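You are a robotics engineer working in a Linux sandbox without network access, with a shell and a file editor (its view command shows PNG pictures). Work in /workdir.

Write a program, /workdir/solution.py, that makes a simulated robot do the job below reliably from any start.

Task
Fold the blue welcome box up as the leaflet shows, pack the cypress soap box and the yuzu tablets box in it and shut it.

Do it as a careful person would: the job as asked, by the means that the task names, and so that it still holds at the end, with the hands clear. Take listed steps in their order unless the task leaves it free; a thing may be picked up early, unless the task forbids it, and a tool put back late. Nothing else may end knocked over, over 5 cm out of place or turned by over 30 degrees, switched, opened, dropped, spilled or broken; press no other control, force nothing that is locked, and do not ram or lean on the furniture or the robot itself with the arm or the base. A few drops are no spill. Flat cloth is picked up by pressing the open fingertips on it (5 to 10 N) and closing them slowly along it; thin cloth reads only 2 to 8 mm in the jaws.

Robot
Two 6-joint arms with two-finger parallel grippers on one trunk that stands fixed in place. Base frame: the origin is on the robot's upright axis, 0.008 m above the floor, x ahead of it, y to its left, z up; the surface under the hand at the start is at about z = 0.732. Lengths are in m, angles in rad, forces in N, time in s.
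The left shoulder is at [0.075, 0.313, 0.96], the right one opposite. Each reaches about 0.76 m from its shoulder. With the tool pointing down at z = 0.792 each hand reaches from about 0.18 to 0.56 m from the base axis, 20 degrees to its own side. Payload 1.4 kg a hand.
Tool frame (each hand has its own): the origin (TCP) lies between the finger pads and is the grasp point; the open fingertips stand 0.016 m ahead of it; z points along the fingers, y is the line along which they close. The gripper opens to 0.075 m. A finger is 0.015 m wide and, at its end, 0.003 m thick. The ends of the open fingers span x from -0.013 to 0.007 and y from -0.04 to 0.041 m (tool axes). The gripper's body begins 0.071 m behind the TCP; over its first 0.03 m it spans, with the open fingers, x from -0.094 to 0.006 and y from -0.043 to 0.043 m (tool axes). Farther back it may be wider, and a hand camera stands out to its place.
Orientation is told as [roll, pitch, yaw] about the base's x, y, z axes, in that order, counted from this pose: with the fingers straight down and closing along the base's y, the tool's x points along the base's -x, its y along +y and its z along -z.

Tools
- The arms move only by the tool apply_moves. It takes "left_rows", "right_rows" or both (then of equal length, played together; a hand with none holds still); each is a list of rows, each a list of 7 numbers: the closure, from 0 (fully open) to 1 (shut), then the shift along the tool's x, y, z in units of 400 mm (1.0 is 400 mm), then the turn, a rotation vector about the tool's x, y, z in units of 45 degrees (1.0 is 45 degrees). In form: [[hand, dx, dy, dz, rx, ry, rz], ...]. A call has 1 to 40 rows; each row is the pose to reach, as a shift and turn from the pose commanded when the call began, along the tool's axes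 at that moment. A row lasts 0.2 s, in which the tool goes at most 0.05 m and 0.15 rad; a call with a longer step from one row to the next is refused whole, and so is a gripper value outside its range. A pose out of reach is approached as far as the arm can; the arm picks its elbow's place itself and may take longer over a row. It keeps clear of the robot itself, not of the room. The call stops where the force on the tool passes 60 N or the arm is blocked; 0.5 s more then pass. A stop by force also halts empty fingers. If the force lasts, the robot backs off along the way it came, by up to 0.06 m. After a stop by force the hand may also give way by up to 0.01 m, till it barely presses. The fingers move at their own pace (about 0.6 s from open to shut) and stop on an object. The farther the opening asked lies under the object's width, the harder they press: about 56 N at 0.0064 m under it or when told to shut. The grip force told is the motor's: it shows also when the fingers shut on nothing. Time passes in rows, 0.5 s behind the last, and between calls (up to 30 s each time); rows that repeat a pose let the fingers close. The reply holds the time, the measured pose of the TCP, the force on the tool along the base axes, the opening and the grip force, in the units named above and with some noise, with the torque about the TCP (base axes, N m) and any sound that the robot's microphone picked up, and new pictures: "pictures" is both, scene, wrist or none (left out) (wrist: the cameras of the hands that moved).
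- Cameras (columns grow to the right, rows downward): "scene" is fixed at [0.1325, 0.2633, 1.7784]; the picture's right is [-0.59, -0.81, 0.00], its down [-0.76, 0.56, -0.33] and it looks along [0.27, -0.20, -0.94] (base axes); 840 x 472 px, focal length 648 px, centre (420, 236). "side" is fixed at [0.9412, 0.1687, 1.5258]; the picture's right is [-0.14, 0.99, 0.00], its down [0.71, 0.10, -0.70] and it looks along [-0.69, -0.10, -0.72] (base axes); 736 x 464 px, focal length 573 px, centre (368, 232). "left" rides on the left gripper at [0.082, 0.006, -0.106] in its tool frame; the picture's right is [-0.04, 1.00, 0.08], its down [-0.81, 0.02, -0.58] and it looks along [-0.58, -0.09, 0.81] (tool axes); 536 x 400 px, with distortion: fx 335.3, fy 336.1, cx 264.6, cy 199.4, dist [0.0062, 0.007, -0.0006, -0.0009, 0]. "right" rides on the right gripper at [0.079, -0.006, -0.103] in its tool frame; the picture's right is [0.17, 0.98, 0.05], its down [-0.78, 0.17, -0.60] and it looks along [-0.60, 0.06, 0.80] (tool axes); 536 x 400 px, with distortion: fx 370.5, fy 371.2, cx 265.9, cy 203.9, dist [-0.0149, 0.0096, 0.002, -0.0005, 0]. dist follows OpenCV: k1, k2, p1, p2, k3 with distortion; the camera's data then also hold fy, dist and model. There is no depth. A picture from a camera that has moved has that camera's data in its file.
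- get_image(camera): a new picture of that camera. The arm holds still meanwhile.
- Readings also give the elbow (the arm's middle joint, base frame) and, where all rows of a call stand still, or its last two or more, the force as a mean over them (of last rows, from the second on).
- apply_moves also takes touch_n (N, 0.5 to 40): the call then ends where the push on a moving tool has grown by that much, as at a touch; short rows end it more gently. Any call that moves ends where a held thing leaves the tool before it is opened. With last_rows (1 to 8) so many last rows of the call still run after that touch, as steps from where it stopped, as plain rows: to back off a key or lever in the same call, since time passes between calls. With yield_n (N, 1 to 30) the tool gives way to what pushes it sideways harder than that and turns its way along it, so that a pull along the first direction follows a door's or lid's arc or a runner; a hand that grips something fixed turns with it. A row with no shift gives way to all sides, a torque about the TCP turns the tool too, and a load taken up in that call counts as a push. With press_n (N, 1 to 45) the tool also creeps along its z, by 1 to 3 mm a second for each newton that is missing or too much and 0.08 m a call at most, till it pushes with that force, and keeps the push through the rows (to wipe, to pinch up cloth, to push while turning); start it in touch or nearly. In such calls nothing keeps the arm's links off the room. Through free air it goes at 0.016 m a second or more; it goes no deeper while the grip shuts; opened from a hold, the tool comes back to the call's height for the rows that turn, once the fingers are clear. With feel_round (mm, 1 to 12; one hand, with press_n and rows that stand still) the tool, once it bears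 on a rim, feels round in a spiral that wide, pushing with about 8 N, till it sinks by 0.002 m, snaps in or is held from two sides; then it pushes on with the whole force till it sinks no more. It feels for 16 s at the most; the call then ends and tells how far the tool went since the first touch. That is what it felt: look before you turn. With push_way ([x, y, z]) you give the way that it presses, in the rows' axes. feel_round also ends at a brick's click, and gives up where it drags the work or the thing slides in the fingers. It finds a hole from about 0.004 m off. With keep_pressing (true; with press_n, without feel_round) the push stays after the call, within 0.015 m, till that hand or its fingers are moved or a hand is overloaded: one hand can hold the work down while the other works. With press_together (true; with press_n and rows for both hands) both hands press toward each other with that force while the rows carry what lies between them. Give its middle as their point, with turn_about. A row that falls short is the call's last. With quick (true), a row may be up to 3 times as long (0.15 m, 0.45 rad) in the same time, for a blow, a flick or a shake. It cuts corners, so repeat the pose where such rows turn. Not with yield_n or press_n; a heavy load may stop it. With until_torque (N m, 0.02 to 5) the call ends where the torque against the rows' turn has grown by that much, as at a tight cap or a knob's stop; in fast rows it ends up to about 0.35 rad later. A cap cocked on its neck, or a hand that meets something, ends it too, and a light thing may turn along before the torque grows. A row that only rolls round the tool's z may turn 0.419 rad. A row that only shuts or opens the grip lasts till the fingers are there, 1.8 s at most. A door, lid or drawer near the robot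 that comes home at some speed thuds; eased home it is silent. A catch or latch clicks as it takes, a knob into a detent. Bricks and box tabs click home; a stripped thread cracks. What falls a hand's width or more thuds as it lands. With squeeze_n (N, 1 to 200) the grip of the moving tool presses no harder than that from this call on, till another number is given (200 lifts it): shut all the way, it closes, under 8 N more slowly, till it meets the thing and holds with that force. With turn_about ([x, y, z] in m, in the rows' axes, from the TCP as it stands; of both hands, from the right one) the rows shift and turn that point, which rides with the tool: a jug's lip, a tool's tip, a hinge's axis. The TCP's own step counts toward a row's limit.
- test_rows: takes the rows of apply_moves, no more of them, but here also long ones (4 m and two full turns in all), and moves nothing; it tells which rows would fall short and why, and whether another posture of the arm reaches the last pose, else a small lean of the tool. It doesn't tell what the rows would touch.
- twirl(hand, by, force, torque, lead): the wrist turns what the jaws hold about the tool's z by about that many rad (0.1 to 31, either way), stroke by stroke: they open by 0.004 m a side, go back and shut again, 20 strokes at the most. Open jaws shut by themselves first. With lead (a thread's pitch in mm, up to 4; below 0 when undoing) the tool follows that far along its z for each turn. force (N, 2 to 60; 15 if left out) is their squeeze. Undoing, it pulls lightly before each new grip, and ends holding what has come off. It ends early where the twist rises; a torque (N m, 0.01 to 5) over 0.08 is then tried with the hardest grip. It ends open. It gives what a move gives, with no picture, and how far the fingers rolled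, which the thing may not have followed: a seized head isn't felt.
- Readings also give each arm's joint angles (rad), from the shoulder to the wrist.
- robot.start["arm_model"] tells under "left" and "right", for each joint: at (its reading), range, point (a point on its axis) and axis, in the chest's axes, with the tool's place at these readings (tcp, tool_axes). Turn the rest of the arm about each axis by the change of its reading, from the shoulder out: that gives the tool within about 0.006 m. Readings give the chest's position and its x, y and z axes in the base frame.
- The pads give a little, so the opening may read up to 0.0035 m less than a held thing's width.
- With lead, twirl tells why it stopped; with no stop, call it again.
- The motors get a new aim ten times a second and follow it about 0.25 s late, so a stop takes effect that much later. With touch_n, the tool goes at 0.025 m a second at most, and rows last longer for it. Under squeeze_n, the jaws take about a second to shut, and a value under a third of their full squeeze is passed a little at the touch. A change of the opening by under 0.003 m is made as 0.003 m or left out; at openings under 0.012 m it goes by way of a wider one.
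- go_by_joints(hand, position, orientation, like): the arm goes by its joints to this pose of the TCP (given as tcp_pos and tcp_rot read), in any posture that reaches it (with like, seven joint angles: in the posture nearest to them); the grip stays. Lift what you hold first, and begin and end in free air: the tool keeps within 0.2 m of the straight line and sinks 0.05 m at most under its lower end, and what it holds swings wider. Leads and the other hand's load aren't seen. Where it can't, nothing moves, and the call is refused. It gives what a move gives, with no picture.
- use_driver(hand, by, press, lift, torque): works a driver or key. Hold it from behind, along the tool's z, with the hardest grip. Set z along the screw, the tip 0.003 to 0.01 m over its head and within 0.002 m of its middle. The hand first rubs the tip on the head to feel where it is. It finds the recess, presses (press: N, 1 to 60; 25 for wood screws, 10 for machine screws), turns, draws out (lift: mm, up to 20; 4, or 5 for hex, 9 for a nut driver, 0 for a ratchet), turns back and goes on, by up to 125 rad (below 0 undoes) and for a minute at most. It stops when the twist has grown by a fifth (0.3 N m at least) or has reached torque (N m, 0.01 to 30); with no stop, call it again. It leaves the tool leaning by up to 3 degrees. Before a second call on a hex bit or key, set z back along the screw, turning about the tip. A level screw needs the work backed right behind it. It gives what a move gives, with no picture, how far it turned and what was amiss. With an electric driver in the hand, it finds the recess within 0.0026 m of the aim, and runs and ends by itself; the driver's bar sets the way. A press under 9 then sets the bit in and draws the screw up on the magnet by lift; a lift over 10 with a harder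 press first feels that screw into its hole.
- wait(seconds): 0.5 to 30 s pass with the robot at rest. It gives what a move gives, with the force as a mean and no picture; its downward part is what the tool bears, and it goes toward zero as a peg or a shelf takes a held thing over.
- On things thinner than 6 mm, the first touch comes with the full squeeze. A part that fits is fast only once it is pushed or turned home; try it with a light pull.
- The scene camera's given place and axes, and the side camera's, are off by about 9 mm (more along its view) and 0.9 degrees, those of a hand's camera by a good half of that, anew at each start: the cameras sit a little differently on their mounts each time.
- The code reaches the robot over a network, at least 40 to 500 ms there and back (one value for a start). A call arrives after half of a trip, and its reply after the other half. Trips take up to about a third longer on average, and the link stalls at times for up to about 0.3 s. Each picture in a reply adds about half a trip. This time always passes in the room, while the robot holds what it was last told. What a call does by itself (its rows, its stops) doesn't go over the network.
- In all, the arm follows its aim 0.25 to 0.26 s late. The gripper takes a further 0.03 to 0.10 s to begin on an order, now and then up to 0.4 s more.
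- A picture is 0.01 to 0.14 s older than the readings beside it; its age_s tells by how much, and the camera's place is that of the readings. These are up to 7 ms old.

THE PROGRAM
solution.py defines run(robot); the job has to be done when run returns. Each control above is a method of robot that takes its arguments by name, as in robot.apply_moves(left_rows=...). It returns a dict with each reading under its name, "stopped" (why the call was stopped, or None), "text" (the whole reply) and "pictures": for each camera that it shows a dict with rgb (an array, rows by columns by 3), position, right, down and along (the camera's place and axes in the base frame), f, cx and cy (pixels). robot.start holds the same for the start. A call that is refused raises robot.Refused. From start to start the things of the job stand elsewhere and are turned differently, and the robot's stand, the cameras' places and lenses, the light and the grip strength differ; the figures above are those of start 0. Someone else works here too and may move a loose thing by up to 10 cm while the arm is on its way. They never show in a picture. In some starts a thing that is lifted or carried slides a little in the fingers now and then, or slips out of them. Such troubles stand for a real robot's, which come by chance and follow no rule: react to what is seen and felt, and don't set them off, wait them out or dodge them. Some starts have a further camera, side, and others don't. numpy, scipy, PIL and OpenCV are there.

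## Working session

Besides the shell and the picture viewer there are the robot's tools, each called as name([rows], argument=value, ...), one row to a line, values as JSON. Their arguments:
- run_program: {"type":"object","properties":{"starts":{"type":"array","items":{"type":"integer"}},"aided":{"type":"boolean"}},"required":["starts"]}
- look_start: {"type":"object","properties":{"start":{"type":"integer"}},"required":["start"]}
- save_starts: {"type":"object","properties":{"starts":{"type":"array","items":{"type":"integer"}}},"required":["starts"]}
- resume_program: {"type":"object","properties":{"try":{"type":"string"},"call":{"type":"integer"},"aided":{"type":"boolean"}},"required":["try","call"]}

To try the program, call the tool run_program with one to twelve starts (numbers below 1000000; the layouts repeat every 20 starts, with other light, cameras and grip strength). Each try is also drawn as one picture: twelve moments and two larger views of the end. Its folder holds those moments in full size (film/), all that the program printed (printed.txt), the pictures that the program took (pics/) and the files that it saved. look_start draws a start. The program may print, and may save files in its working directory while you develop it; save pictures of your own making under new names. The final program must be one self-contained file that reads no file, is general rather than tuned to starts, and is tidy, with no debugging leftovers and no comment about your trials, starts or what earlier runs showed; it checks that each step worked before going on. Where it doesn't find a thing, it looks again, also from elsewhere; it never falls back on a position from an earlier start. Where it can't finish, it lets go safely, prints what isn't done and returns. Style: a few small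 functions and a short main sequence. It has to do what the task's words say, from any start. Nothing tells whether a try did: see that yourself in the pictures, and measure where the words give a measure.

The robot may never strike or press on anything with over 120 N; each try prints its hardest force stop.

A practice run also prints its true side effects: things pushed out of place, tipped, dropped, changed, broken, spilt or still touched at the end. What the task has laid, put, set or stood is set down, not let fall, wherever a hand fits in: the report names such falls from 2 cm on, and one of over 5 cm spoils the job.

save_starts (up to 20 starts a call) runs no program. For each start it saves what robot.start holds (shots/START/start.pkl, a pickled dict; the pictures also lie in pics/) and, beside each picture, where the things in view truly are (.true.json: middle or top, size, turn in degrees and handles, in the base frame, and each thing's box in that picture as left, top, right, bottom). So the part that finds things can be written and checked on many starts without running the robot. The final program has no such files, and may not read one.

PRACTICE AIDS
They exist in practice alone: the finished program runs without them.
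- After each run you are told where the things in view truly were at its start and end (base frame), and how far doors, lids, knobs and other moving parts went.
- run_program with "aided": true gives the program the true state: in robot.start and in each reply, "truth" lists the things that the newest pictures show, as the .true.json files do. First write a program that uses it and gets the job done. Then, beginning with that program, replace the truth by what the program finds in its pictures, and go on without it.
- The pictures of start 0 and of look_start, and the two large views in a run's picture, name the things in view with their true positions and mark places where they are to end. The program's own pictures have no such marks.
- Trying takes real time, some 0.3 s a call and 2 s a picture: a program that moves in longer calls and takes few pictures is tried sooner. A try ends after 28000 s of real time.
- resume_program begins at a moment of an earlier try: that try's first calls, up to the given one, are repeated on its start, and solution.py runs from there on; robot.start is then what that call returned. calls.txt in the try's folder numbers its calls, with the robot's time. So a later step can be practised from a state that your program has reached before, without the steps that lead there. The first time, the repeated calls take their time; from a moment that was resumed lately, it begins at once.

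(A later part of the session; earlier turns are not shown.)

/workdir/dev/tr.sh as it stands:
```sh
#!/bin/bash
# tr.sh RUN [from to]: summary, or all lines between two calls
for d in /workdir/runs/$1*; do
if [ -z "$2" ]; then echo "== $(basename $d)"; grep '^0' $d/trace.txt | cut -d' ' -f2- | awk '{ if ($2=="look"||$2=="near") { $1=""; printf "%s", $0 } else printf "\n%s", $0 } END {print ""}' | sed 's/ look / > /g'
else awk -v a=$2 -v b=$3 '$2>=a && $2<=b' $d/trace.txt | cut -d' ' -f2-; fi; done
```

run_program(starts=[0,1,2,3], aided=true)

```text
start 0: the program ran to its end; ended at 852 s after 406 calls; force stops 0; side effects: gift tablets broken; picture: runs/055_start0/film.png
truly, at the start (base frame, m): blue welcome box middle [0.265, -0.015, 0.734], turned -92.0 degrees; cypress soap box middle [0.455, -0.228, 0.741], turned -89.0 degrees; blue welcome box inside top [0.269, -0.015, 0.735], turned -92.0 degrees; yuzu tablets box middle [0.445, 0.401, 0.741], turned -53.0 degrees; blue welcome box right back ear middle [0.341, -0.13, 0.734], turned to 0.0 degrees (shut 90.0, open 0.0); blue welcome box right lid wing middle [0.422, -0.123, 0.734], turned to 0.0 degrees (shut 90.0, open 0.0); blue welcome box right outer wall middle [0.262, -0.138, 0.734], turned to -0.0 degrees (shut 90.0, open 0.0); blue welcome box right wall top middle [0.261, -0.17, 0.734], turned to -0.0 degrees (shut 90.0, open 0.0); blue welcome box right inner wall middle [0.26, -0.201, 0.734], turned to -0.0 degrees (shut 90.0, open 0.0); blue welcome box back wall middle [0.346, -0.017, 0.734], turned to -0.0 degrees (shut 90.0, open 0.0); blue welcome box lid middle [0.425, -0.02, 0.734], turned to -0.0 degrees (shut 90.0, open 0.0); blue welcome box right front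 ear middle [0.183, -0.125, 0.734], turned to -0.0 degrees (shut 90.0, open 0.0); blue welcome box tuck flap middle [0.5, -0.022, 0.734], turned to -0.0 degrees (shut 90.0, open 0.0); blue welcome box front wall middle [0.185, -0.013, 0.734], turned to 0.0 degrees (shut 90.0, open 0.0); blue pyjama top middle [0.569, 0.597, 0.766], its own corners (two of the hem, then the upper outer ends) [[0.597, 0.499, 0.735], [0.604, 0.591, 0.734], [0.644, 0.663, 0.736], [0.472, 0.566, 0.733]], the middle of its top edge [0.532, 0.693, 0.743], 23% lying open; blue welcome box left lid wing middle [0.428, 0.083, 0.734], turned to 0.0 degrees (shut 90.0, open 0.0)
truly, at the end (base frame, m): blue welcome box middle [0.389, 0.006, 0.734], turned -90.0 degrees; cypress soap box middle [0.401, 0.005, 0.744], turned -88.0 degrees; blue welcome box inside top [0.393, 0.006, 0.735], turned -90.0 degrees; yuzu tablets box middle [0.401, 0.005, 0.761], turned -90.0 degrees; blue welcome box left wall top middle [0.388, 0.096, 0.792], turned to 91.1 degrees (shut 90.0, open 0.0); blue welcome box right wall top middle [0.39, -0.084, 0.792], turned to 81.2 degrees (shut 90.0, open 0.0); blue welcome box left front ear middle [0.359, 0.096, 0.762], turned to 89.4 degrees (shut 90.0, open 0.0); blue welcome box right front ear middle [0.36, -0.085, 0.762], turned to 89.4 degrees (shut 90.0, open 0.0); blue welcome box left outer wall middle [0.388, 0.099, 0.763], turned to 89.5 degrees (shut 90.0, open 0.0); blue welcome box left inner wall middle [0.388, 0.092, 0.763], turned to 88.2 degrees (shut 90.0, open 0.0); blue welcome box left lid wing middle [0.389, 0.087, 0.768], turned to 91.4 degrees (shut 90.0, open 0.0); blue welcome box right outer wall middle [0.39, -0.088, 0.763], turned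 to 89.6 degrees (shut 90.0, open 0.0); blue welcome box right inner wall middle [0.39, -0.081, 0.765], turned to 98.1 degrees (shut 90.0, open 0.0); blue welcome box right lid wing middle [0.391, -0.077, 0.768], turned to 89.0 degrees (shut 90.0, open 0.0); blue welcome box left back ear middle [0.417, 0.096, 0.761], turned to 89.5 degrees (shut 90.0, open 0.0); blue welcome box right back ear middle [0.418, -0.084, 0.761], turned to 89.5 degrees (shut 90.0, open 0.0)
truly, parts that move: blue welcome box right back ear turns from 90 (shut) to 0 (open) degrees: 0 at the start, -14 to 150.4 on the way, 89.5 at the end; blue welcome box right lid wing turns from 90 (shut) to 0 (open) degrees: 0 at the start, 0 to 155.4 on the way, 89 at the end; blue welcome box right outer wall turns from 90 (shut) to 0 (open) degrees: -0 at the start, -2.2 to 90.3 on the way, 89.6 at the end; blue welcome box right wall top turns from 90 (shut) to 0 (open) degrees: -0 at the start, -0.5 to 81.3 on the way, 81.2 at the end; blue welcome box right inner wall turns from 90 (shut) to 0 (open) degrees: -0 at the start, -0 to 111.3 on the way, 98.1 at the end; blue welcome box back wall turns from 90 (shut) to 0 (open) degrees: -0 at the start, -0 to 142.8 on the way, 91.3 at the end; blue welcome box lid turns from 90 (shut) to 0 (open) degrees: -0 at the start, -8.8 to 91.4 on the way, 91.4 at the end; blue welcome box right front ear turns from 90 (shut) to 0 (open) degrees: -0 at the start, -22.7 to 149.3 on the way, 89.4 at the end
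DONE 1352 s

start 1: the program ran to its end; ended at 804 s after 331 calls; force stops 0; side effects: none; picture: runs/055_start1/film.png
truly, at the start (base frame, m): blue welcome box middle [0.379, -0.088, 0.733], turned -105.0 degrees; cypress soap box middle [0.518, -0.433, 0.742], turned 79.0 degrees; blue welcome box inside top [0.382, -0.089, 0.735], turned -105.0 degrees; yuzu tablets box middle [0.606, 0.207, 0.741], turned -7.0 degrees; blue welcome box right inner wall middle [0.33, -0.267, 0.733], turned to -0.0 degrees (shut 90.0, open 0.0); blue welcome box right wall top middle [0.338, -0.237, 0.733], turned to -0.0 degrees (shut 90.0, open 0.0); blue pyjama top middle [0.74, 0.499, 0.766], its own corners (two of the hem, then the upper outer ends) [[0.758, 0.399, 0.735], [0.774, 0.49, 0.733], [0.821, 0.557, 0.736], [0.641, 0.479, 0.733]], the middle of its top edge [0.713, 0.599, 0.743], 23% lying open; blue welcome box left inner wall middle [0.427, 0.092, 0.733], turned to -0.0 degrees (shut 90.0, open 0.0); blue welcome box right outer wall middle [0.346, -0.206, 0.733], turned to -0.0 degrees (shut 90.0, open 0.0); blue welcome box right back ear middle [0.425, -0.217, 0.733], turned to 0.0 degrees (shut 90.0, open 0.0)
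truly, at the end (base frame, m): blue welcome box middle [0.381, 0.007, 0.733], turned -89.0 degrees; cypress soap box middle [0.518, -0.433, 0.742], turned 79.0 degrees; blue welcome box inside top [0.385, 0.007, 0.735], turned -89.0 degrees; yuzu tablets box middle [0.606, 0.207, 0.741], turned -7.0 degrees; blue welcome box right inner wall middle [0.383, -0.102, 0.803], turned to 64.2 degrees (shut 90.0, open 0.0); blue welcome box right wall top middle [0.383, -0.123, 0.782], turned to 25.4 degrees (shut 90.0, open 0.0); blue welcome box left inner wall middle [0.377, 0.193, 0.734], turned to 0.0 degrees (shut 90.0, open 0.0); blue welcome box left lid wing middle [0.44, 0.111, 0.841], turned to 1.3 degrees (shut 90.0, open 0.0); blue welcome box left front ear middle [0.349, 0.098, 0.762], turned to 85.2 degrees (shut 90.0, open 0.0); blue welcome box left wall top middle [0.378, 0.162, 0.734], turned to -0.0 degrees (shut 90.0, open 0.0); blue welcome box right lid wing middle [0.445, -0.095, 0.841], turned to -1.4 degrees (shut 90.0, open 0.0); blue welcome box right front ear middle [0.352, -0.084, 0.762], turned to 87.1 degrees (shut 90.0, open 0.0); blue welcome box right outer wall middle [0.383, -0.104, 0.756], turned to 51.5 degrees (shut 90.0, open 0.0); blue welcome box left outer wall middle [0.378, 0.13, 0.734], turned to 0.2 degrees (shut 90.0, open 0.0); blue welcome box left back ear middle [0.411, 0.1, 0.763], turned to 84.6 degrees (shut 90.0, open 0.0); blue welcome box right back ear middle [0.415, -0.084, 0.763], turned to 85.6 degrees (shut 90.0, open 0.0)
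truly, parts that move: blue welcome box right inner wall turns from 90 (shut) to 0 (open) degrees: -0 at the start, -0.1 to 112.9 on the way, 64.2 at the end; blue welcome box right wall top turns from 90 (shut) to 0 (open) degrees: -0 at the start, -0.5 to 70.7 on the way, 25.4 at the end; blue welcome box left inner wall turns from 90 (shut) to 0 (open) degrees: -0 at the start, -0 to 0.1 on the way, 0 at the end; blue welcome box right outer wall turns from 90 (shut) to 0 (open) degrees: -0 at the start, -0.1 to 90.3 on the way, 51.5 at the end; blue welcome box right back ear turns from 90 (shut) to 0 (open) degrees: 0 at the start, -13.6 to 148.7 on the way, 85.6 at the end; blue welcome box right front ear turns from 90 (shut) to 0 (open) degrees: -0 at the start, -24.6 to 151.2 on the way, 87.1 at the end; blue welcome box left wall top turns from 90 (shut) to 0 (open) degrees: -0 at the start, -0.1 to 0.1 on the way, -0 at the end; blue welcome box left outer wall turns from 90 (shut) to 0 (open) degrees: -0 at the start, -0.1 to 1.8 on the way, 0.2 at the end
FAILED the tab of the right side has not clicked home 1204 s

start 2: the program ran to its end; ended at 716 s after 336 calls; force stops 0; side effects: none; picture: runs/055_start2/film.png
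truly, at the start (base frame, m): blue welcome box middle [0.424, -0.014, 0.733], turned -55.0 degrees; cypress soap box middle [0.575, -0.233, 0.741], turned -16.0 degrees; blue welcome box inside top [0.428, -0.012, 0.735], turned -55.0 degrees; yuzu tablets box middle [0.501, 0.308, 0.739], turned 144.0 degrees; blue welcome box left inner wall middle [0.318, 0.139, 0.733], turned to -0.0 degrees (shut 90.0, open 0.0); blue welcome box left wall top middle [0.336, 0.114, 0.733], turned to -0.0 degrees (shut 90.0, open 0.0); blue welcome box left outer wall middle [0.355, 0.087, 0.733], turned to -0.0 degrees (shut 90.0, open 0.0); blue welcome box left front ear middle [0.295, 0.034, 0.733], turned to -0.0 degrees (shut 90.0, open 0.0); blue welcome box left back ear middle [0.425, 0.124, 0.733], turned to 0.0 degrees (shut 90.0, open 0.0); blue welcome box front wall middle [0.358, -0.059, 0.733], turned to 0.0 degrees (shut 90.0, open 0.0); blue welcome box left lid wing middle [0.497, 0.162, 0.733], turned to 0.0 degrees (shut 90.0, open 0.0); blue welcome box back wall middle [0.491, 0.032, 0.733], turned to -0.0 degrees (shut 90.0, open 0.0); blue welcome box lid middle [0.555, 0.077, 0.733], turned to -0.0 degrees (shut 90.0, open 0.0); blue welcome box right front ear middle [0.423, -0.151, 0.733], turned to -0.0 degrees (shut 90.0, open 0.0); blue welcome box right outer wall middle [0.494, -0.115, 0.733], turned to -0.0 degrees (shut 90.0, open 0.0); blue welcome box right back ear middle [0.553, -0.061, 0.733], turned to 0.0 degrees (shut 90.0, open 0.0)
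truly, at the end (base frame, m): blue welcome box middle [0.378, 0.01, 0.733], turned -93.0 degrees; cypress soap box middle [0.49, -0.392, 0.741], turned 0.0 degrees; blue welcome box inside top [0.382, 0.01, 0.735], turned -93.0 degrees; yuzu tablets box middle [0.501, 0.308, 0.739], turned 144.0 degrees; blue welcome box right inner wall middle [0.373, -0.1, 0.803], turned to 63.7 degrees (shut 90.0, open 0.0); blue welcome box right wall top middle [0.372, -0.121, 0.782], turned to 24.5 degrees (shut 90.0, open 0.0); blue welcome box left front ear middle [0.351, 0.104, 0.762], turned to 81.4 degrees (shut 90.0, open 0.0); blue welcome box right lid wing middle [0.435, -0.096, 0.841], turned to -1.5 degrees (shut 90.0, open 0.0); blue welcome box left inner wall middle [0.386, 0.196, 0.733], turned to -0.0 degrees (shut 90.0, open 0.0); blue welcome box left lid wing middle [0.443, 0.11, 0.841], turned to 1.3 degrees (shut 90.0, open 0.0); blue welcome box right front ear middle [0.343, -0.08, 0.762], turned to 86.9 degrees (shut 90.0, open 0.0); blue welcome box left wall top middle [0.385, 0.164, 0.733], turned to 0.1 degrees (shut 90.0, open 0.0); blue welcome box right outer wall middle [0.373, -0.102, 0.756], turned to 51.3 degrees (shut 90.0, open 0.0); blue welcome box left outer wall middle [0.383, 0.132, 0.733], turned to 0.1 degrees (shut 90.0, open 0.0); blue welcome box left back ear middle [0.414, 0.1, 0.763], turned to 84.7 degrees (shut 90.0, open 0.0); blue welcome box right back ear middle [0.405, -0.083, 0.763], turned to 85.2 degrees (shut 90.0, open 0.0)
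truly, parts that move: blue welcome box left inner wall turns from 90 (shut) to 0 (open) degrees: -0 at the start, -0 to 0.1 on the way, -0 at the end; blue welcome box left wall top turns from 90 (shut) to 0 (open) degrees: -0 at the start, -0.1 to 0.1 on the way, 0.1 at the end; blue welcome box left outer wall turns from 90 (shut) to 0 (open) degrees: -0 at the start, -0 to 0.7 on the way, 0.1 at the end; blue welcome box left front ear turns from 90 (shut) to 0 (open) degrees: -0 at the start, -28.3 to 150.2 on the way, 81.4 at the end; blue welcome box left back ear turns from 90 (shut) to 0 (open) degrees: 0 at the start, -16.6 to 148 on the way, 84.7 at the end; blue welcome box front wall turns from 90 (shut) to 0 (open) degrees: 0 at the start, 0 to 148.7 on the way, 87.2 at the end; blue welcome box left lid wing turns from 90 (shut) to 0 (open) degrees: 0 at the start, 0 to 6.4 on the way, 1.3 at the end; blue welcome box back wall turns from 90 (shut) to 0 (open) degrees: -0 at the start, -0 to 143.7 on the way, 84.2 at the end
FAILED the tab of the right side has not clicked home 1124 s

start 3: the program ran to its end; ended at 989 s after 441 calls; force stops 0; side effects: none; picture: runs/055_start3/film.png
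truly, at the start (base frame, m): blue welcome box middle [0.312, 0.087, 0.739], turned -86.0 degrees; cypress soap box middle [0.396, -0.213, 0.747], turned 151.0 degrees; blue welcome box inside top [0.316, 0.087, 0.74], turned -86.0 degrees; yuzu tablets box middle [0.488, 0.367, 0.745], turned -16.0 degrees; blue welcome box right front ear middle [0.241, -0.031, 0.739], turned to -0.0 degrees (shut 90.0, open 0.0); blue welcome box right wall top middle [0.322, -0.068, 0.739], turned to -0.0 degrees (shut 90.0, open 0.0); blue welcome box right outer wall middle [0.32, -0.036, 0.739], turned to -0.0 degrees (shut 90.0, open 0.0); blue welcome box right inner wall middle [0.324, -0.099, 0.739], turned to -0.0 degrees (shut 90.0, open 0.0); blue welcome box right back ear middle [0.398, -0.021, 0.739], turned to 0.0 degrees (shut 90.0, open 0.0); blue welcome box front wall middle [0.232, 0.081, 0.739], turned to 0.0 degrees (shut 90.0, open 0.0); blue welcome box back wall middle [0.393, 0.092, 0.739], turned to -0.0 degrees (shut 90.0, open 0.0); blue welcome box right lid wing middle [0.478, -0.006, 0.739], turned to 0.0 degrees (shut 90.0, open 0.0); blue welcome box lid middle [0.471, 0.097, 0.739], turned to -0.0 degrees (shut 90.0, open 0.0); blue welcome box left front ear middle [0.226, 0.194, 0.739], turned to -0.0 degrees (shut 90.0, open 0.0); blue welcome box left outer wall middle [0.305, 0.209, 0.739], turned to -0.0 degrees (shut 90.0, open 0.0); blue welcome box left inner wall middle [0.3, 0.273, 0.739], turned to -0.0 degrees (shut 90.0, open 0.0)
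truly, at the end (base frame, m): blue welcome box middle [0.382, -0.002, 0.739], turned -93.0 degrees; cypress soap box middle [0.396, -0.003, 0.75], turned -90.0 degrees; blue welcome box inside top [0.386, -0.002, 0.74], turned -93.0 degrees; yuzu tablets box middle [0.398, -0.007, 0.767], turned -91.0 degrees; blue welcome box right wall top middle [0.378, -0.092, 0.797], turned to 90.7 degrees (shut 90.0, open 0.0); blue welcome box left wall top middle [0.386, 0.088, 0.796], turned to 93.2 degrees (shut 90.0, open 0.0); blue welcome box left front ear middle [0.356, 0.089, 0.767], turned to 89.4 degrees (shut 90.0, open 0.0); blue welcome box right front ear middle [0.348, -0.091, 0.767], turned to 89.4 degrees (shut 90.0, open 0.0); blue welcome box right outer wall middle [0.377, -0.095, 0.768], turned to 89.5 degrees (shut 90.0, open 0.0); blue welcome box left outer wall middle [0.386, 0.092, 0.768], turned to 89.5 degrees (shut 90.0, open 0.0); blue welcome box right inner wall middle [0.378, -0.088, 0.768], turned to 88.6 degrees (shut 90.0, open 0.0); blue welcome box left inner wall middle [0.386, 0.084, 0.768], turned to 86.0 degrees (shut 90.0, open 0.0); blue welcome box right lid wing middle [0.379, -0.083, 0.773], turned to 91.3 degrees (shut 90.0, open 0.0); blue welcome box left lid wing middle [0.386, 0.079, 0.773], turned to 92.9 degrees (shut 90.0, open 0.0); blue welcome box right back ear middle [0.406, -0.093, 0.766], turned to 89.5 degrees (shut 90.0, open 0.0); blue welcome box left back ear middle [0.414, 0.087, 0.766], turned to 89.5 degrees (shut 90.0, open 0.0)
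truly, parts that move: blue welcome box right front ear turns from 90 (shut) to 0 (open) degrees: -0 at the start, -17.8 to 152 on the way, 89.4 at the end; blue welcome box right wall top turns from 90 (shut) to 0 (open) degrees: -0 at the start, -0.5 to 90.9 on the way, 90.7 at the end; blue welcome box right outer wall turns from 90 (shut) to 0 (open) degrees: -0 at the start, -0 to 90.1 on the way, 89.5 at the end; blue welcome box right inner wall turns from 90 (shut) to 0 (open) degrees: -0 at the start, -0 to 112.3 on the way, 88.6 at the end; blue welcome box right back ear turns from 90 (shut) to 0 (open) degrees: 0 at the start, -14 to 147.7 on the way, 89.5 at the end; blue welcome box front wall turns from 90 (shut) to 0 (open) degrees: 0 at the start, 0 to 144.8 on the way, 89.1 at the end; blue welcome box back wall turns from 90 (shut) to 0 (open) degrees: -0 at the start, -0 to 143 on the way, 91.3 at the end; blue welcome box right lid wing turns from 90 (shut) to 0 (open) degrees: 0 at the start, 0 to 158.9 on the way, 91.3 at the end
DONE 1527 s
```

```bash
cd /workdir; dev/tr.sh 055
```

```text
== 055_start0

2 blank 250,-18,-2
55 cal 1,0,0,1,3,1 m-3,-1,5 0,0,0,-2,-1,1 m3,2,-2 W0,-3,0
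59   spot 1.05@447,397 e2,1,1 | 0.69@452,-234 e3,-3,1
59 set_aside  near 0.41@442,-232 e1,-12,-3 near 0.30@451,-233 e2,-3,-3
72   c 194,-242,-176 z0 t0 y 165,422,-51 z0 t0
76   spot 1.07@448,-268 e2,1,-2 | 1.05@447,397 e2,1,1 > 265,-18,-2 e0,0,0
80 pry left 36 104 > 250,-18,-2 e0,0,-1 back19+0
90 slide  > 322,0,-1 e0,-1,0 back19-2
102 pry right -38 45 > 330,-1,0 e0,0,0 front14-1 back18-1
112 pry right -38 45 > 336,-1,1 e0,-1,0 front20-1 back18-1
122 fold_back left > 336,0,0 e0,-1,-1 back77-0
133 slide  > 380,-1,0 e-1,-1,0 back77-4 lfe1+1 lbe-1-0 rfe0+1 rbe-1-0
144 fold_front left > 381,0,0 e0,0,0 front86+0 back74-1 lfe-8+0 lbe-1+1 rfe-8-0 rbe-1+1
161 press_wall left 1 > 382,0,0 e0,-1,0 front86+0 back83-0 lfe-8-1 lbe-0+0 rfe-8-0 rbe-0+1
177 fold_ear left back > 383,2,-1 e0,-2,0 front79+1 back76-0 lfe-8-0 lbe84+0 rfe-8+0 rbe-0+0
187 fold_ear left front > 383,4,-1 e1,-2,0 front80+1 back76-0 lfe89+0 rfe-8-0 rbe-0+0
197 fold_ear right back > 384,1,-1 e1,-1,0 front80-0 back75-0 rfe-8+1 rbe86-0
207 fold_ear right front > 384,0,-1 e1,-1,-1 front78+0 back75-1 rfe86+0
217 roll_side right > 379,-3,-1 e0,-1,0 front90+0 > 379,-3,-1 e0,-1,0 back84-0 > 369,25,-5 e0,-1,-1 ro90+1 rt71+19 ri108-17
245 seat right
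247 ! seat+5 heard: click > 369,25,-5 e0,-1,-1 back88-0 ro90+1 rt81+9 ri98-8
252 roll_side left > 380,4,0 e0,-2,-1
270 ! roll_side+19 heard: click > 367,-31,5 e0,-2,-1 lbe90-7 lo90+2 lt80+10 li99-9
277 seat left > 368,-30,5 e1,-2,0 lo90+1 lt91-1 li88+2
288   spot 1.13@448,-268 e2,1,-2 | 1.02@447,397 e2,1,1 near c-25,4,21
289 put_in 0 near 0.46@448,-268 e2,1,-2 near 0.27@447,-269 e3,2,-2 > 367,-29,5 e0,-1,0
304   c 11,0,-89 z3 t0 y 115,419,-58 z0 t0 > 367,-31,5 e0,-2,0 near c10,11,-21
312   spot 1.07@447,397 e2,1,1 near c12,10,-22
313 put_in 1 near 0.57@447,397 e2,1,-3 near 0.40@449,397 e3,2,1
319 ! take+15 heard: crack > 366,-29,5 e-1,-1,0
328   c 11,0,-89 z3 t0 y 10,1,-91 z21 t0 > 366,-29,5 e0,-1,0 near c35,10,-45
332 fold_wing left > 380,0,0 e1,-1,0 > 372,-19,5 e0,-2,0 lw92+0
352 fold_wing right > 378,-5,0 e0,-1,0 > 370,18,-5 e0,0,-1 rw86+2
372 close_lid right > 382,2,1 e0,0,0
403   c 12,-1,-88 z3 t0 y 12,-1,-90 z21 t0 > 389,1,0 e0,-2,0 lid91+2 tuck88-5
406 DONE
== 055_start1

2 blank 404,-78,-16
55 cal 0,0,0,1,1,-2 m1,1,13 -1,0,1,-1,1,-2 m0,3,8 W-6,-2,-1
59   spot 1.30@505,-438 e0,-1,2 | 1.13@603,202 e-2,1,0 > 372,-90,-16 e0,0,0
63 slide  > 317,-10,-1 e0,0,0 back-0-1
77 pry left 36 104 > 311,-11,0 e0,-1,1 back19+0
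87 slide  > 344,-1,-2 e0,-1,0 back19-1
98 slide  > 356,-1,0 e0,-1,1 back19+0
108 pry right -38 45 > 357,-3,1 e-2,0,1 floor17-0 front14-0 back17+0
118 fold_back left > 357,-3,1 e0,0,1 floor0-0 back78-1
129 slide  > 375,-1,0 e0,-1,0 back78-3 lfe1+1 lbe-1-0 rfe0+1 rbe-1-0
139 fold_front left > 377,-1,-1 e1,0,0 front87-0 back76-0 lfe-10-0 lbe-1+0 rfe-10+0 rbe-1+1
156 press_wall left 1 > 377,-1,-1 e1,-1,0 front87+0 back84-0 lfe-10-1 lbe-1+1 rfe-10-0 rbe-1+1
172 fold_ear left back > 376,-1,-1 e1,-1,0 front80+0 back77-0 lfe-10-0 lbe85+1 rfe-10+0 rbe-1-0
182 fold_ear left front > 377,0,-1 e0,-1,1 front78+0 back76-0 lfe86+0 rfe-10+1 rbe-1-0
192 fold_ear right back > 378,-2,-1 e0,0,0 front78+0 back76-1 rfe-10+1 rbe86+1
202 fold_ear right front > 378,-3,-1 e1,0,0 front78+1 back76-1 rfe87+4
212 roll_side right > 373,-3,-1 e1,-1,0 front90+0 > 373,-3,-1 e1,1,0 back84+2 > 373,4,-2 e0,-1,0 ro51-0 rt40+14 ri64-5
240 roll_side right > 371,5,-2 e0,0,0 > 370,5,-2 e0,0,0 back84+2
253 TROUBLE the inner wall does not go down > 371,8,-2 e1,0,1 front84+0 ro52-2 rt31+24 ri64-4
258 roll_side right > 368,9,-2 e0,0,0 front90-3 rt31+21 > 368,9,-2 e-1,0,0 back84+2 rt31+20
271 TROUBLE the inner wall does not go down > 369,10,-3 e1,0,1 front84+0 ro52-3 rt26+31 ri64-32
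276 roll_side right > 366,11,-4 e0,1,-1 front90-2 rt26+32 ri64-30 > 366,11,-4 e-1,0,0 back84+1 rt26+30 ri64-29
289 TROUBLE the inner wall does not go down > 368,11,-3 e1,-1,1 ro52-3 rt26+31 ri64-32
294 roll_side right > 377,2,0 e1,-1,0 rt26+31 ri64-30 > 377,2,0 e0,-1,0 back84+1 rt26+30 ri64-29
308 TROUBLE the inner wall does not go down > 376,3,1 e1,0,1 ro52-4 rt26+32 ri64-31
313 roll_side right > 375,4,1 e1,0,0 rt26+31 ri64-30 > 374,3,1 e0,0,0 back84+1 rt26+30 ri64-29
326 TROUBLE the inner wall does not go down > 376,4,0 e1,0,0 ro52-3 rt25+31 ri64-31
331 FAILED the tab of the right side has not clicked home
== 055_start2

2 blank 416,-12,34
55 cal 0,0,0,0,0,3 m-1,1,14 0,0,0,-2,-1,-1 m2,3,-9 W1,-3,-1
59   spot 0.99@502,301 e3,4,1 | 0.74@574,-239 e2,2,1
59 set_aside  near 0.52@574,-239 e2,2,1 near 0.35@573,-239 e1,1,1
72   c -163,-347,-35 z0 t0 y 248,220,109 z0 t0
76   spot 1.14@486,-398 e2,-1,1 | 1.01@502,301 e3,4,1 > 424,-18,34 e-1,0,0
80 slide  > 379,-4,9 e0,-1,0 back0-0
93 slide  > 378,2,2 e0,-1,0 back0-0
103 pry left 36 104 > 370,-1,3 e0,0,1 back17+0
113 pry right -38 45 > 372,0,3 e-2,0,0 floor15+0 front12+1 back16+1
123 pry right -38 45 > 374,0,4 e-2,0,1 front18+0 back15+0
133 fold_back left > 374,1,3 e0,0,0 floor0-0 back77-0
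144 fold_front left > 374,1,3 e0,0,0 front87-0 back77-0 lfe-12-0 lbe-1+1 rfe-12-0 rbe-1+1
161 press_wall left 1 > 374,1,3 e0,0,0 front87+0 back84-1 lfe-12-0 lbe-4+1 rfe-12-1 rbe-4+2
177 fold_ear left back > 374,1,3 e0,-1,0 front79+0 back76-1 lfe-12+2 lbe85+1 rfe-12+0 rbe-4+0
187 fold_ear left front > 374,1,3 e0,-1,0 front78+0 back76-1 lfe86-1 rfe-12+0 rbe-4+0
197 fold_ear right back > 374,1,3 e0,0,0 front78+0 back75-0 rfe-12-0 rbe85+1
207 fold_ear right front > 374,1,3 e0,0,0 front78+1 back75-1 rfe87+1
217 roll_side right > 372,-2,3 e0,0,1 front90+0 > 372,-2,3 e0,0,1 back84-0 > 365,12,0 e0,-1,1 front90-4 ro51+1 rt40+14 ri64-5
245 roll_side right > 378,1,0 e-1,-1,1 > 378,1,0 e0,-1,1 back84-0
259 TROUBLE the inner wall does not go down > 377,5,-2 e1,-1,0 ro51-1 rt22+33 ri64-34
264 roll_side right > 379,5,-2 e1,-1,0 rt22+33 ri64-34 > 378,5,-2 e0,-1,0 back84-0 rt23+33 ri64-33
277 TROUBLE the inner wall does not go down > 378,5,-2 e1,0,0 ro51-1 rt26+31 ri64-33
282 roll_side right > 379,5,-2 e0,0,0 rt26+31 ri64-32 > 378,5,-2 e-1,-1,1 back84-0 rt26+31 ri64-32
295 TROUBLE the inner wall does not go down > 378,5,-2 e1,0,1 ro51-1 rt24+32 ri64-33
300 roll_side right > 379,6,-3 e0,0,0 rt24+32 ri64-33 > 378,5,-3 e0,0,0 back84-0 rt24+32 ri64-33
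313 TROUBLE the inner wall does not go down > 379,6,-3 e0,-1,0 front85+0 ro51-1 rt24+32 ri64-33
318 roll_side right > 379,6,-3 e0,-1,0 front90-0 rt24+32 ri64-33 > 378,6,-3 e-1,0,0 back84-0 rt24+32 ri64-33
331 TROUBLE the inner wall does not go down > 379,6,-3 e0,-1,1 ro51-1 rt24+31 ri64-33
336 FAILED the tab of the right side has not clicked home
== 055_start3

2 blank 290,90,4
55 cal 0,0,0,-2,0,1 m-1,6,-6 0,0,1,1,0,0 m2,3,-1 W-1,5,0
59   spot 1.33@485,374 e-2,2,0 | 0.88@397,-209 e-3,-1,1
59 set_aside  near 0.60@398,-207 e-3,-3,1 near 0.32@401,-203 e-3,-8,1
72   c 142,-371,176 z0 t0 y 195,267,-20 z0 t0
76   spot 1.43@482,-268 e-3,0,0 | 1.36@485,374 e-2,2,0 > 310,92,4 e-1,0,0
80 slide  > 276,0,-1 e0,0,0 back-0-1
93 pry left 36 104 > 265,-1,-1 e1,0,0 back16-0
103 slide  > 330,0,0 e0,0,0 back16+1
115 pry right -38 45 > 329,-1,2 e1,1,1 front17-3 back17+0
125 fold_back left > 329,-1,1 e0,1,0 back77-1
136 slide  > 384,0,0 e1,0,1 back77-4 lfe1+1 lbe-1-1 rfe0+1 rbe-1-0
147 fold_front left > 387,1,-1 e0,0,0 front85+0 back74-1 lfe-5-0 lbe-1+1 rfe-5-0 rbe-1+1
164 press_wall left 1 > 387,3,-1 e0,1,0 front85+0 back82-1 lfe-5-0 lbe-1+1 rfe-5-0 rbe-1+1
180 press_wall left 1 > 386,5,0 e1,1,1 front85+0 back82-1 lfe-5-0 lbe-1+1 rfe-5+0 rbe-1+1
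196 press_wall left 1 > 386,6,-1 e1,1,0 front85+1 back84-1 lfe-5-1 lbe-1+1 rfe-5-0 rbe-1+1
212 fold_ear left back > 387,10,-2 e1,1,0 front80+0 back76-0 lfe-5-1 lbe85+2 rfe-5+0 rbe-1+0
222 fold_ear left front > 388,12,-2 e1,1,1 front79+0 back76-1 lfe89-1 rfe-5+1 rbe-1+0
232 fold_ear right back > 389,10,-2 e1,1,0 front79+0 back75-0 rfe-5+0 rbe85-0
242 fold_ear right front > 390,7,-2 e1,1,0 front79+1 back75-1 rfe88-1
252 roll_side right > 390,4,-2 e1,1,0 front90+0 > 389,4,-2 e0,1,0 back84-0
272 ! roll_side+18 heard: click > 382,24,-5 e1,1,0 back88-0 rbe89-4 ro90+1 rt80+11 ri100-9
280 seat right > 384,24,-4 e0,1,0 ro90+0 rt91-1 ri88+2
287 roll_side left > 379,2,1 e1,0,1
304 ! roll_side+18 heard: click > 369,-21,4 e1,0,0 lbe89-3 lo90+2 lt93-3 li86+4
312 seat left > 370,-21,4 e1,0,0 lo90+1 lt93-3 li86+4
323   spot 1.44@482,-268 e-3,0,0 | 1.35@485,374 e-2,2,0 near c-23,-1,24
324 put_in 0 near 0.66@482,-266 e-3,-2,0 near 0.39@483,-259 e-4,-9,0 > 369,-21,4 e0,0,0
339   c 12,0,-89 z3 t0 y 142,387,-19 z0 t0 > 365,-22,4 e0,0,1 near c1,6,-7
347   spot 1.34@485,374 e-2,2,0 near c3,7,-9
348 put_in 1 near 0.56@483,373 e-4,0,0 near 0.29@484,373 e-3,1,-4 > 365,-22,4 e0,1,1
363   c 12,0,-89 z3 t0 y 14,-3,-90 z22 t0 > 365,-21,3 e0,2,0 near c24,6,-30
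367 fold_wing left > 376,-1,0 e2,1,0 > 372,-11,3 e0,1,1 lw93+0
387 fold_wing right > 373,-11,3 e0,1,1 > 364,6,0 e0,1,1 rw91-0
406 close_lid right > 375,0,-1 e1,1,0
438   c 14,0,-87 z3 t0 y 16,-4,-88 z22 t0 > 381,3,-2 e0,1,1 lid91+2 tuck88-5
441 DONE
```

```bash
cd /workdir
dev/tr.sh 055_start0 318 320; dev/tr.sh 055_start1 173 178; dev/tr.sh 055_start1 214 235 | grep -v look; dev/tr.sh 055_start0 232 239; dev/tr.sh 055_start0 247 247
```

```text
318 take+14 || l -1,2,8 e-1,2,3
319 ! take+15 heard: crack
319 take+15 || l 0,3,6 e0,3,1 w36
320 take+16 || l 1,6,15 e1,6,-5 w36
173 hold+3 front=83|| r 5,38,20 e2,1,3
174 hold+4 front=80|| r -1,42,4 e-5,5,-3
175 fold_ear+9 lbe=2|| l 81,119,21 e4,1,5
176 fold_ear+10 back=77 lid=-0 lbe=147|| l 30,55,23 e-4,-5,3
177 fold_ear+11 lbe=85|| l -103,225,175 e2,0,0
178 let_go+1 || r 0,87,113 e-3,0,-4
214 grip_front+4 front=90|box -8,0,0| l -61,45,26 e0,0,1 w2
215 grip_front+5 |box -6,-1,0| l -56,46,26 e-3,1,1 w2
216 grip_front+9 |box -6,0,0| l -56,48,24 e-3,3,-1 w2
219 roll_side+4 back=93 lid=3|| r 82,47,47 e7,3,0
220 roll_side+5 back=84 lid=1|| r -102,223,177 e3,-2,2
223 turn_side_over+3 floor=14 front=77 back=80|| l -51,47,51 e-3,2,-4 w2 r -17,242,7 e0,-1,1
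224 turn_side_over+4 || r -18,204,4 e-1,1,-2
225 turn_side_over+5 floor=0 front=90 ro=14 rt=9 ri=8|box 0,3,0| l -51,50,23 e-3,5,-2 w2 r -16,195,33 e1,0,-1
226 turn_side_over+6 rfe=89 rbe=88 ro=84|box 0,3,0| r -17,130,100 e0,0,2
227 turn_side_over+7 rbe=90 ro=90 rt=63 ri=24|| r -19,81,68 e4,-1,2
228 turn_side_over+8 rt=66 ri=52|| r -18,87,48 e5,0,3
229 turn_side_over+9 rt=69 ri=70|| r -20,79,38 e4,2,2
230 roll_side+12 ri=89|| r -21,79,11 e0,-1,-1
231 roll_side+15 rt=67 ri=113|| r -21,89,11 e1,-1,-2 w9
232 roll_side+18 rt=70 ri=110|| r -25,91,5 e-4,1,-2 w9
233 roll_side+19 || r -21,89,10 e1,-1,3 w9
234 roll_side+20 rfe=87 rbe=86 ri=64|| r -105,224,175 e0,-1,0
235 free_front+2 || l -51,47,25 e-2,3,0 w2
232 turn_side_over+7 rbe=90 ro=90 rt=63 ri=24|box 4,4,1| r -19,81,67 e5,-2,2
233 turn_side_over+8 rt=65 ri=54|box 4,4,1| r -18,87,47 e6,0,3
234 turn_side_over+9 ro=88 rt=79 ri=58|box 4,4,1| r -18,78,39 e5,2,2
235 roll_side+12 rt=77 ri=81|box 4,4,1| r -20,78,11 e2,-2,-1
236 roll_side+15 ro=90 rt=69 ri=111|box 4,4,1| r -20,88,11 e2,-2,-2 w9
237 roll_side+18 rt=72 ri=108|box 4,4,1| r -25,92,4 e-3,2,-3 w9
238 roll_side+19 |box 4,4,1| r -20,88,10 e2,-2,3 w9
239 roll_side+20 |box 4,3,1| r -104,224,174 e1,-1,-1
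247 ! seat+5 heard: click
247 seat+5 front=88 back=82 rt=80 ri=99|| r -14,91,60 e-4,2,-1
```

```bash
cd /workdir; ls; wc -l src/*.py
```

```text
__pycache__
dev
pics
runs
shots
solution.py
src
start0
v
  116 src/a_geo.py
   84 src/b_box.py
  159 src/c_see.py
  125 src/d_arm.py
  205 src/e_rig.py
   73 src/f_items.py
  306 src/g_fold.py
  149 src/h_pack.py
   96 src/i_shut.py
   20 src/z_main.py
 1333 total
```

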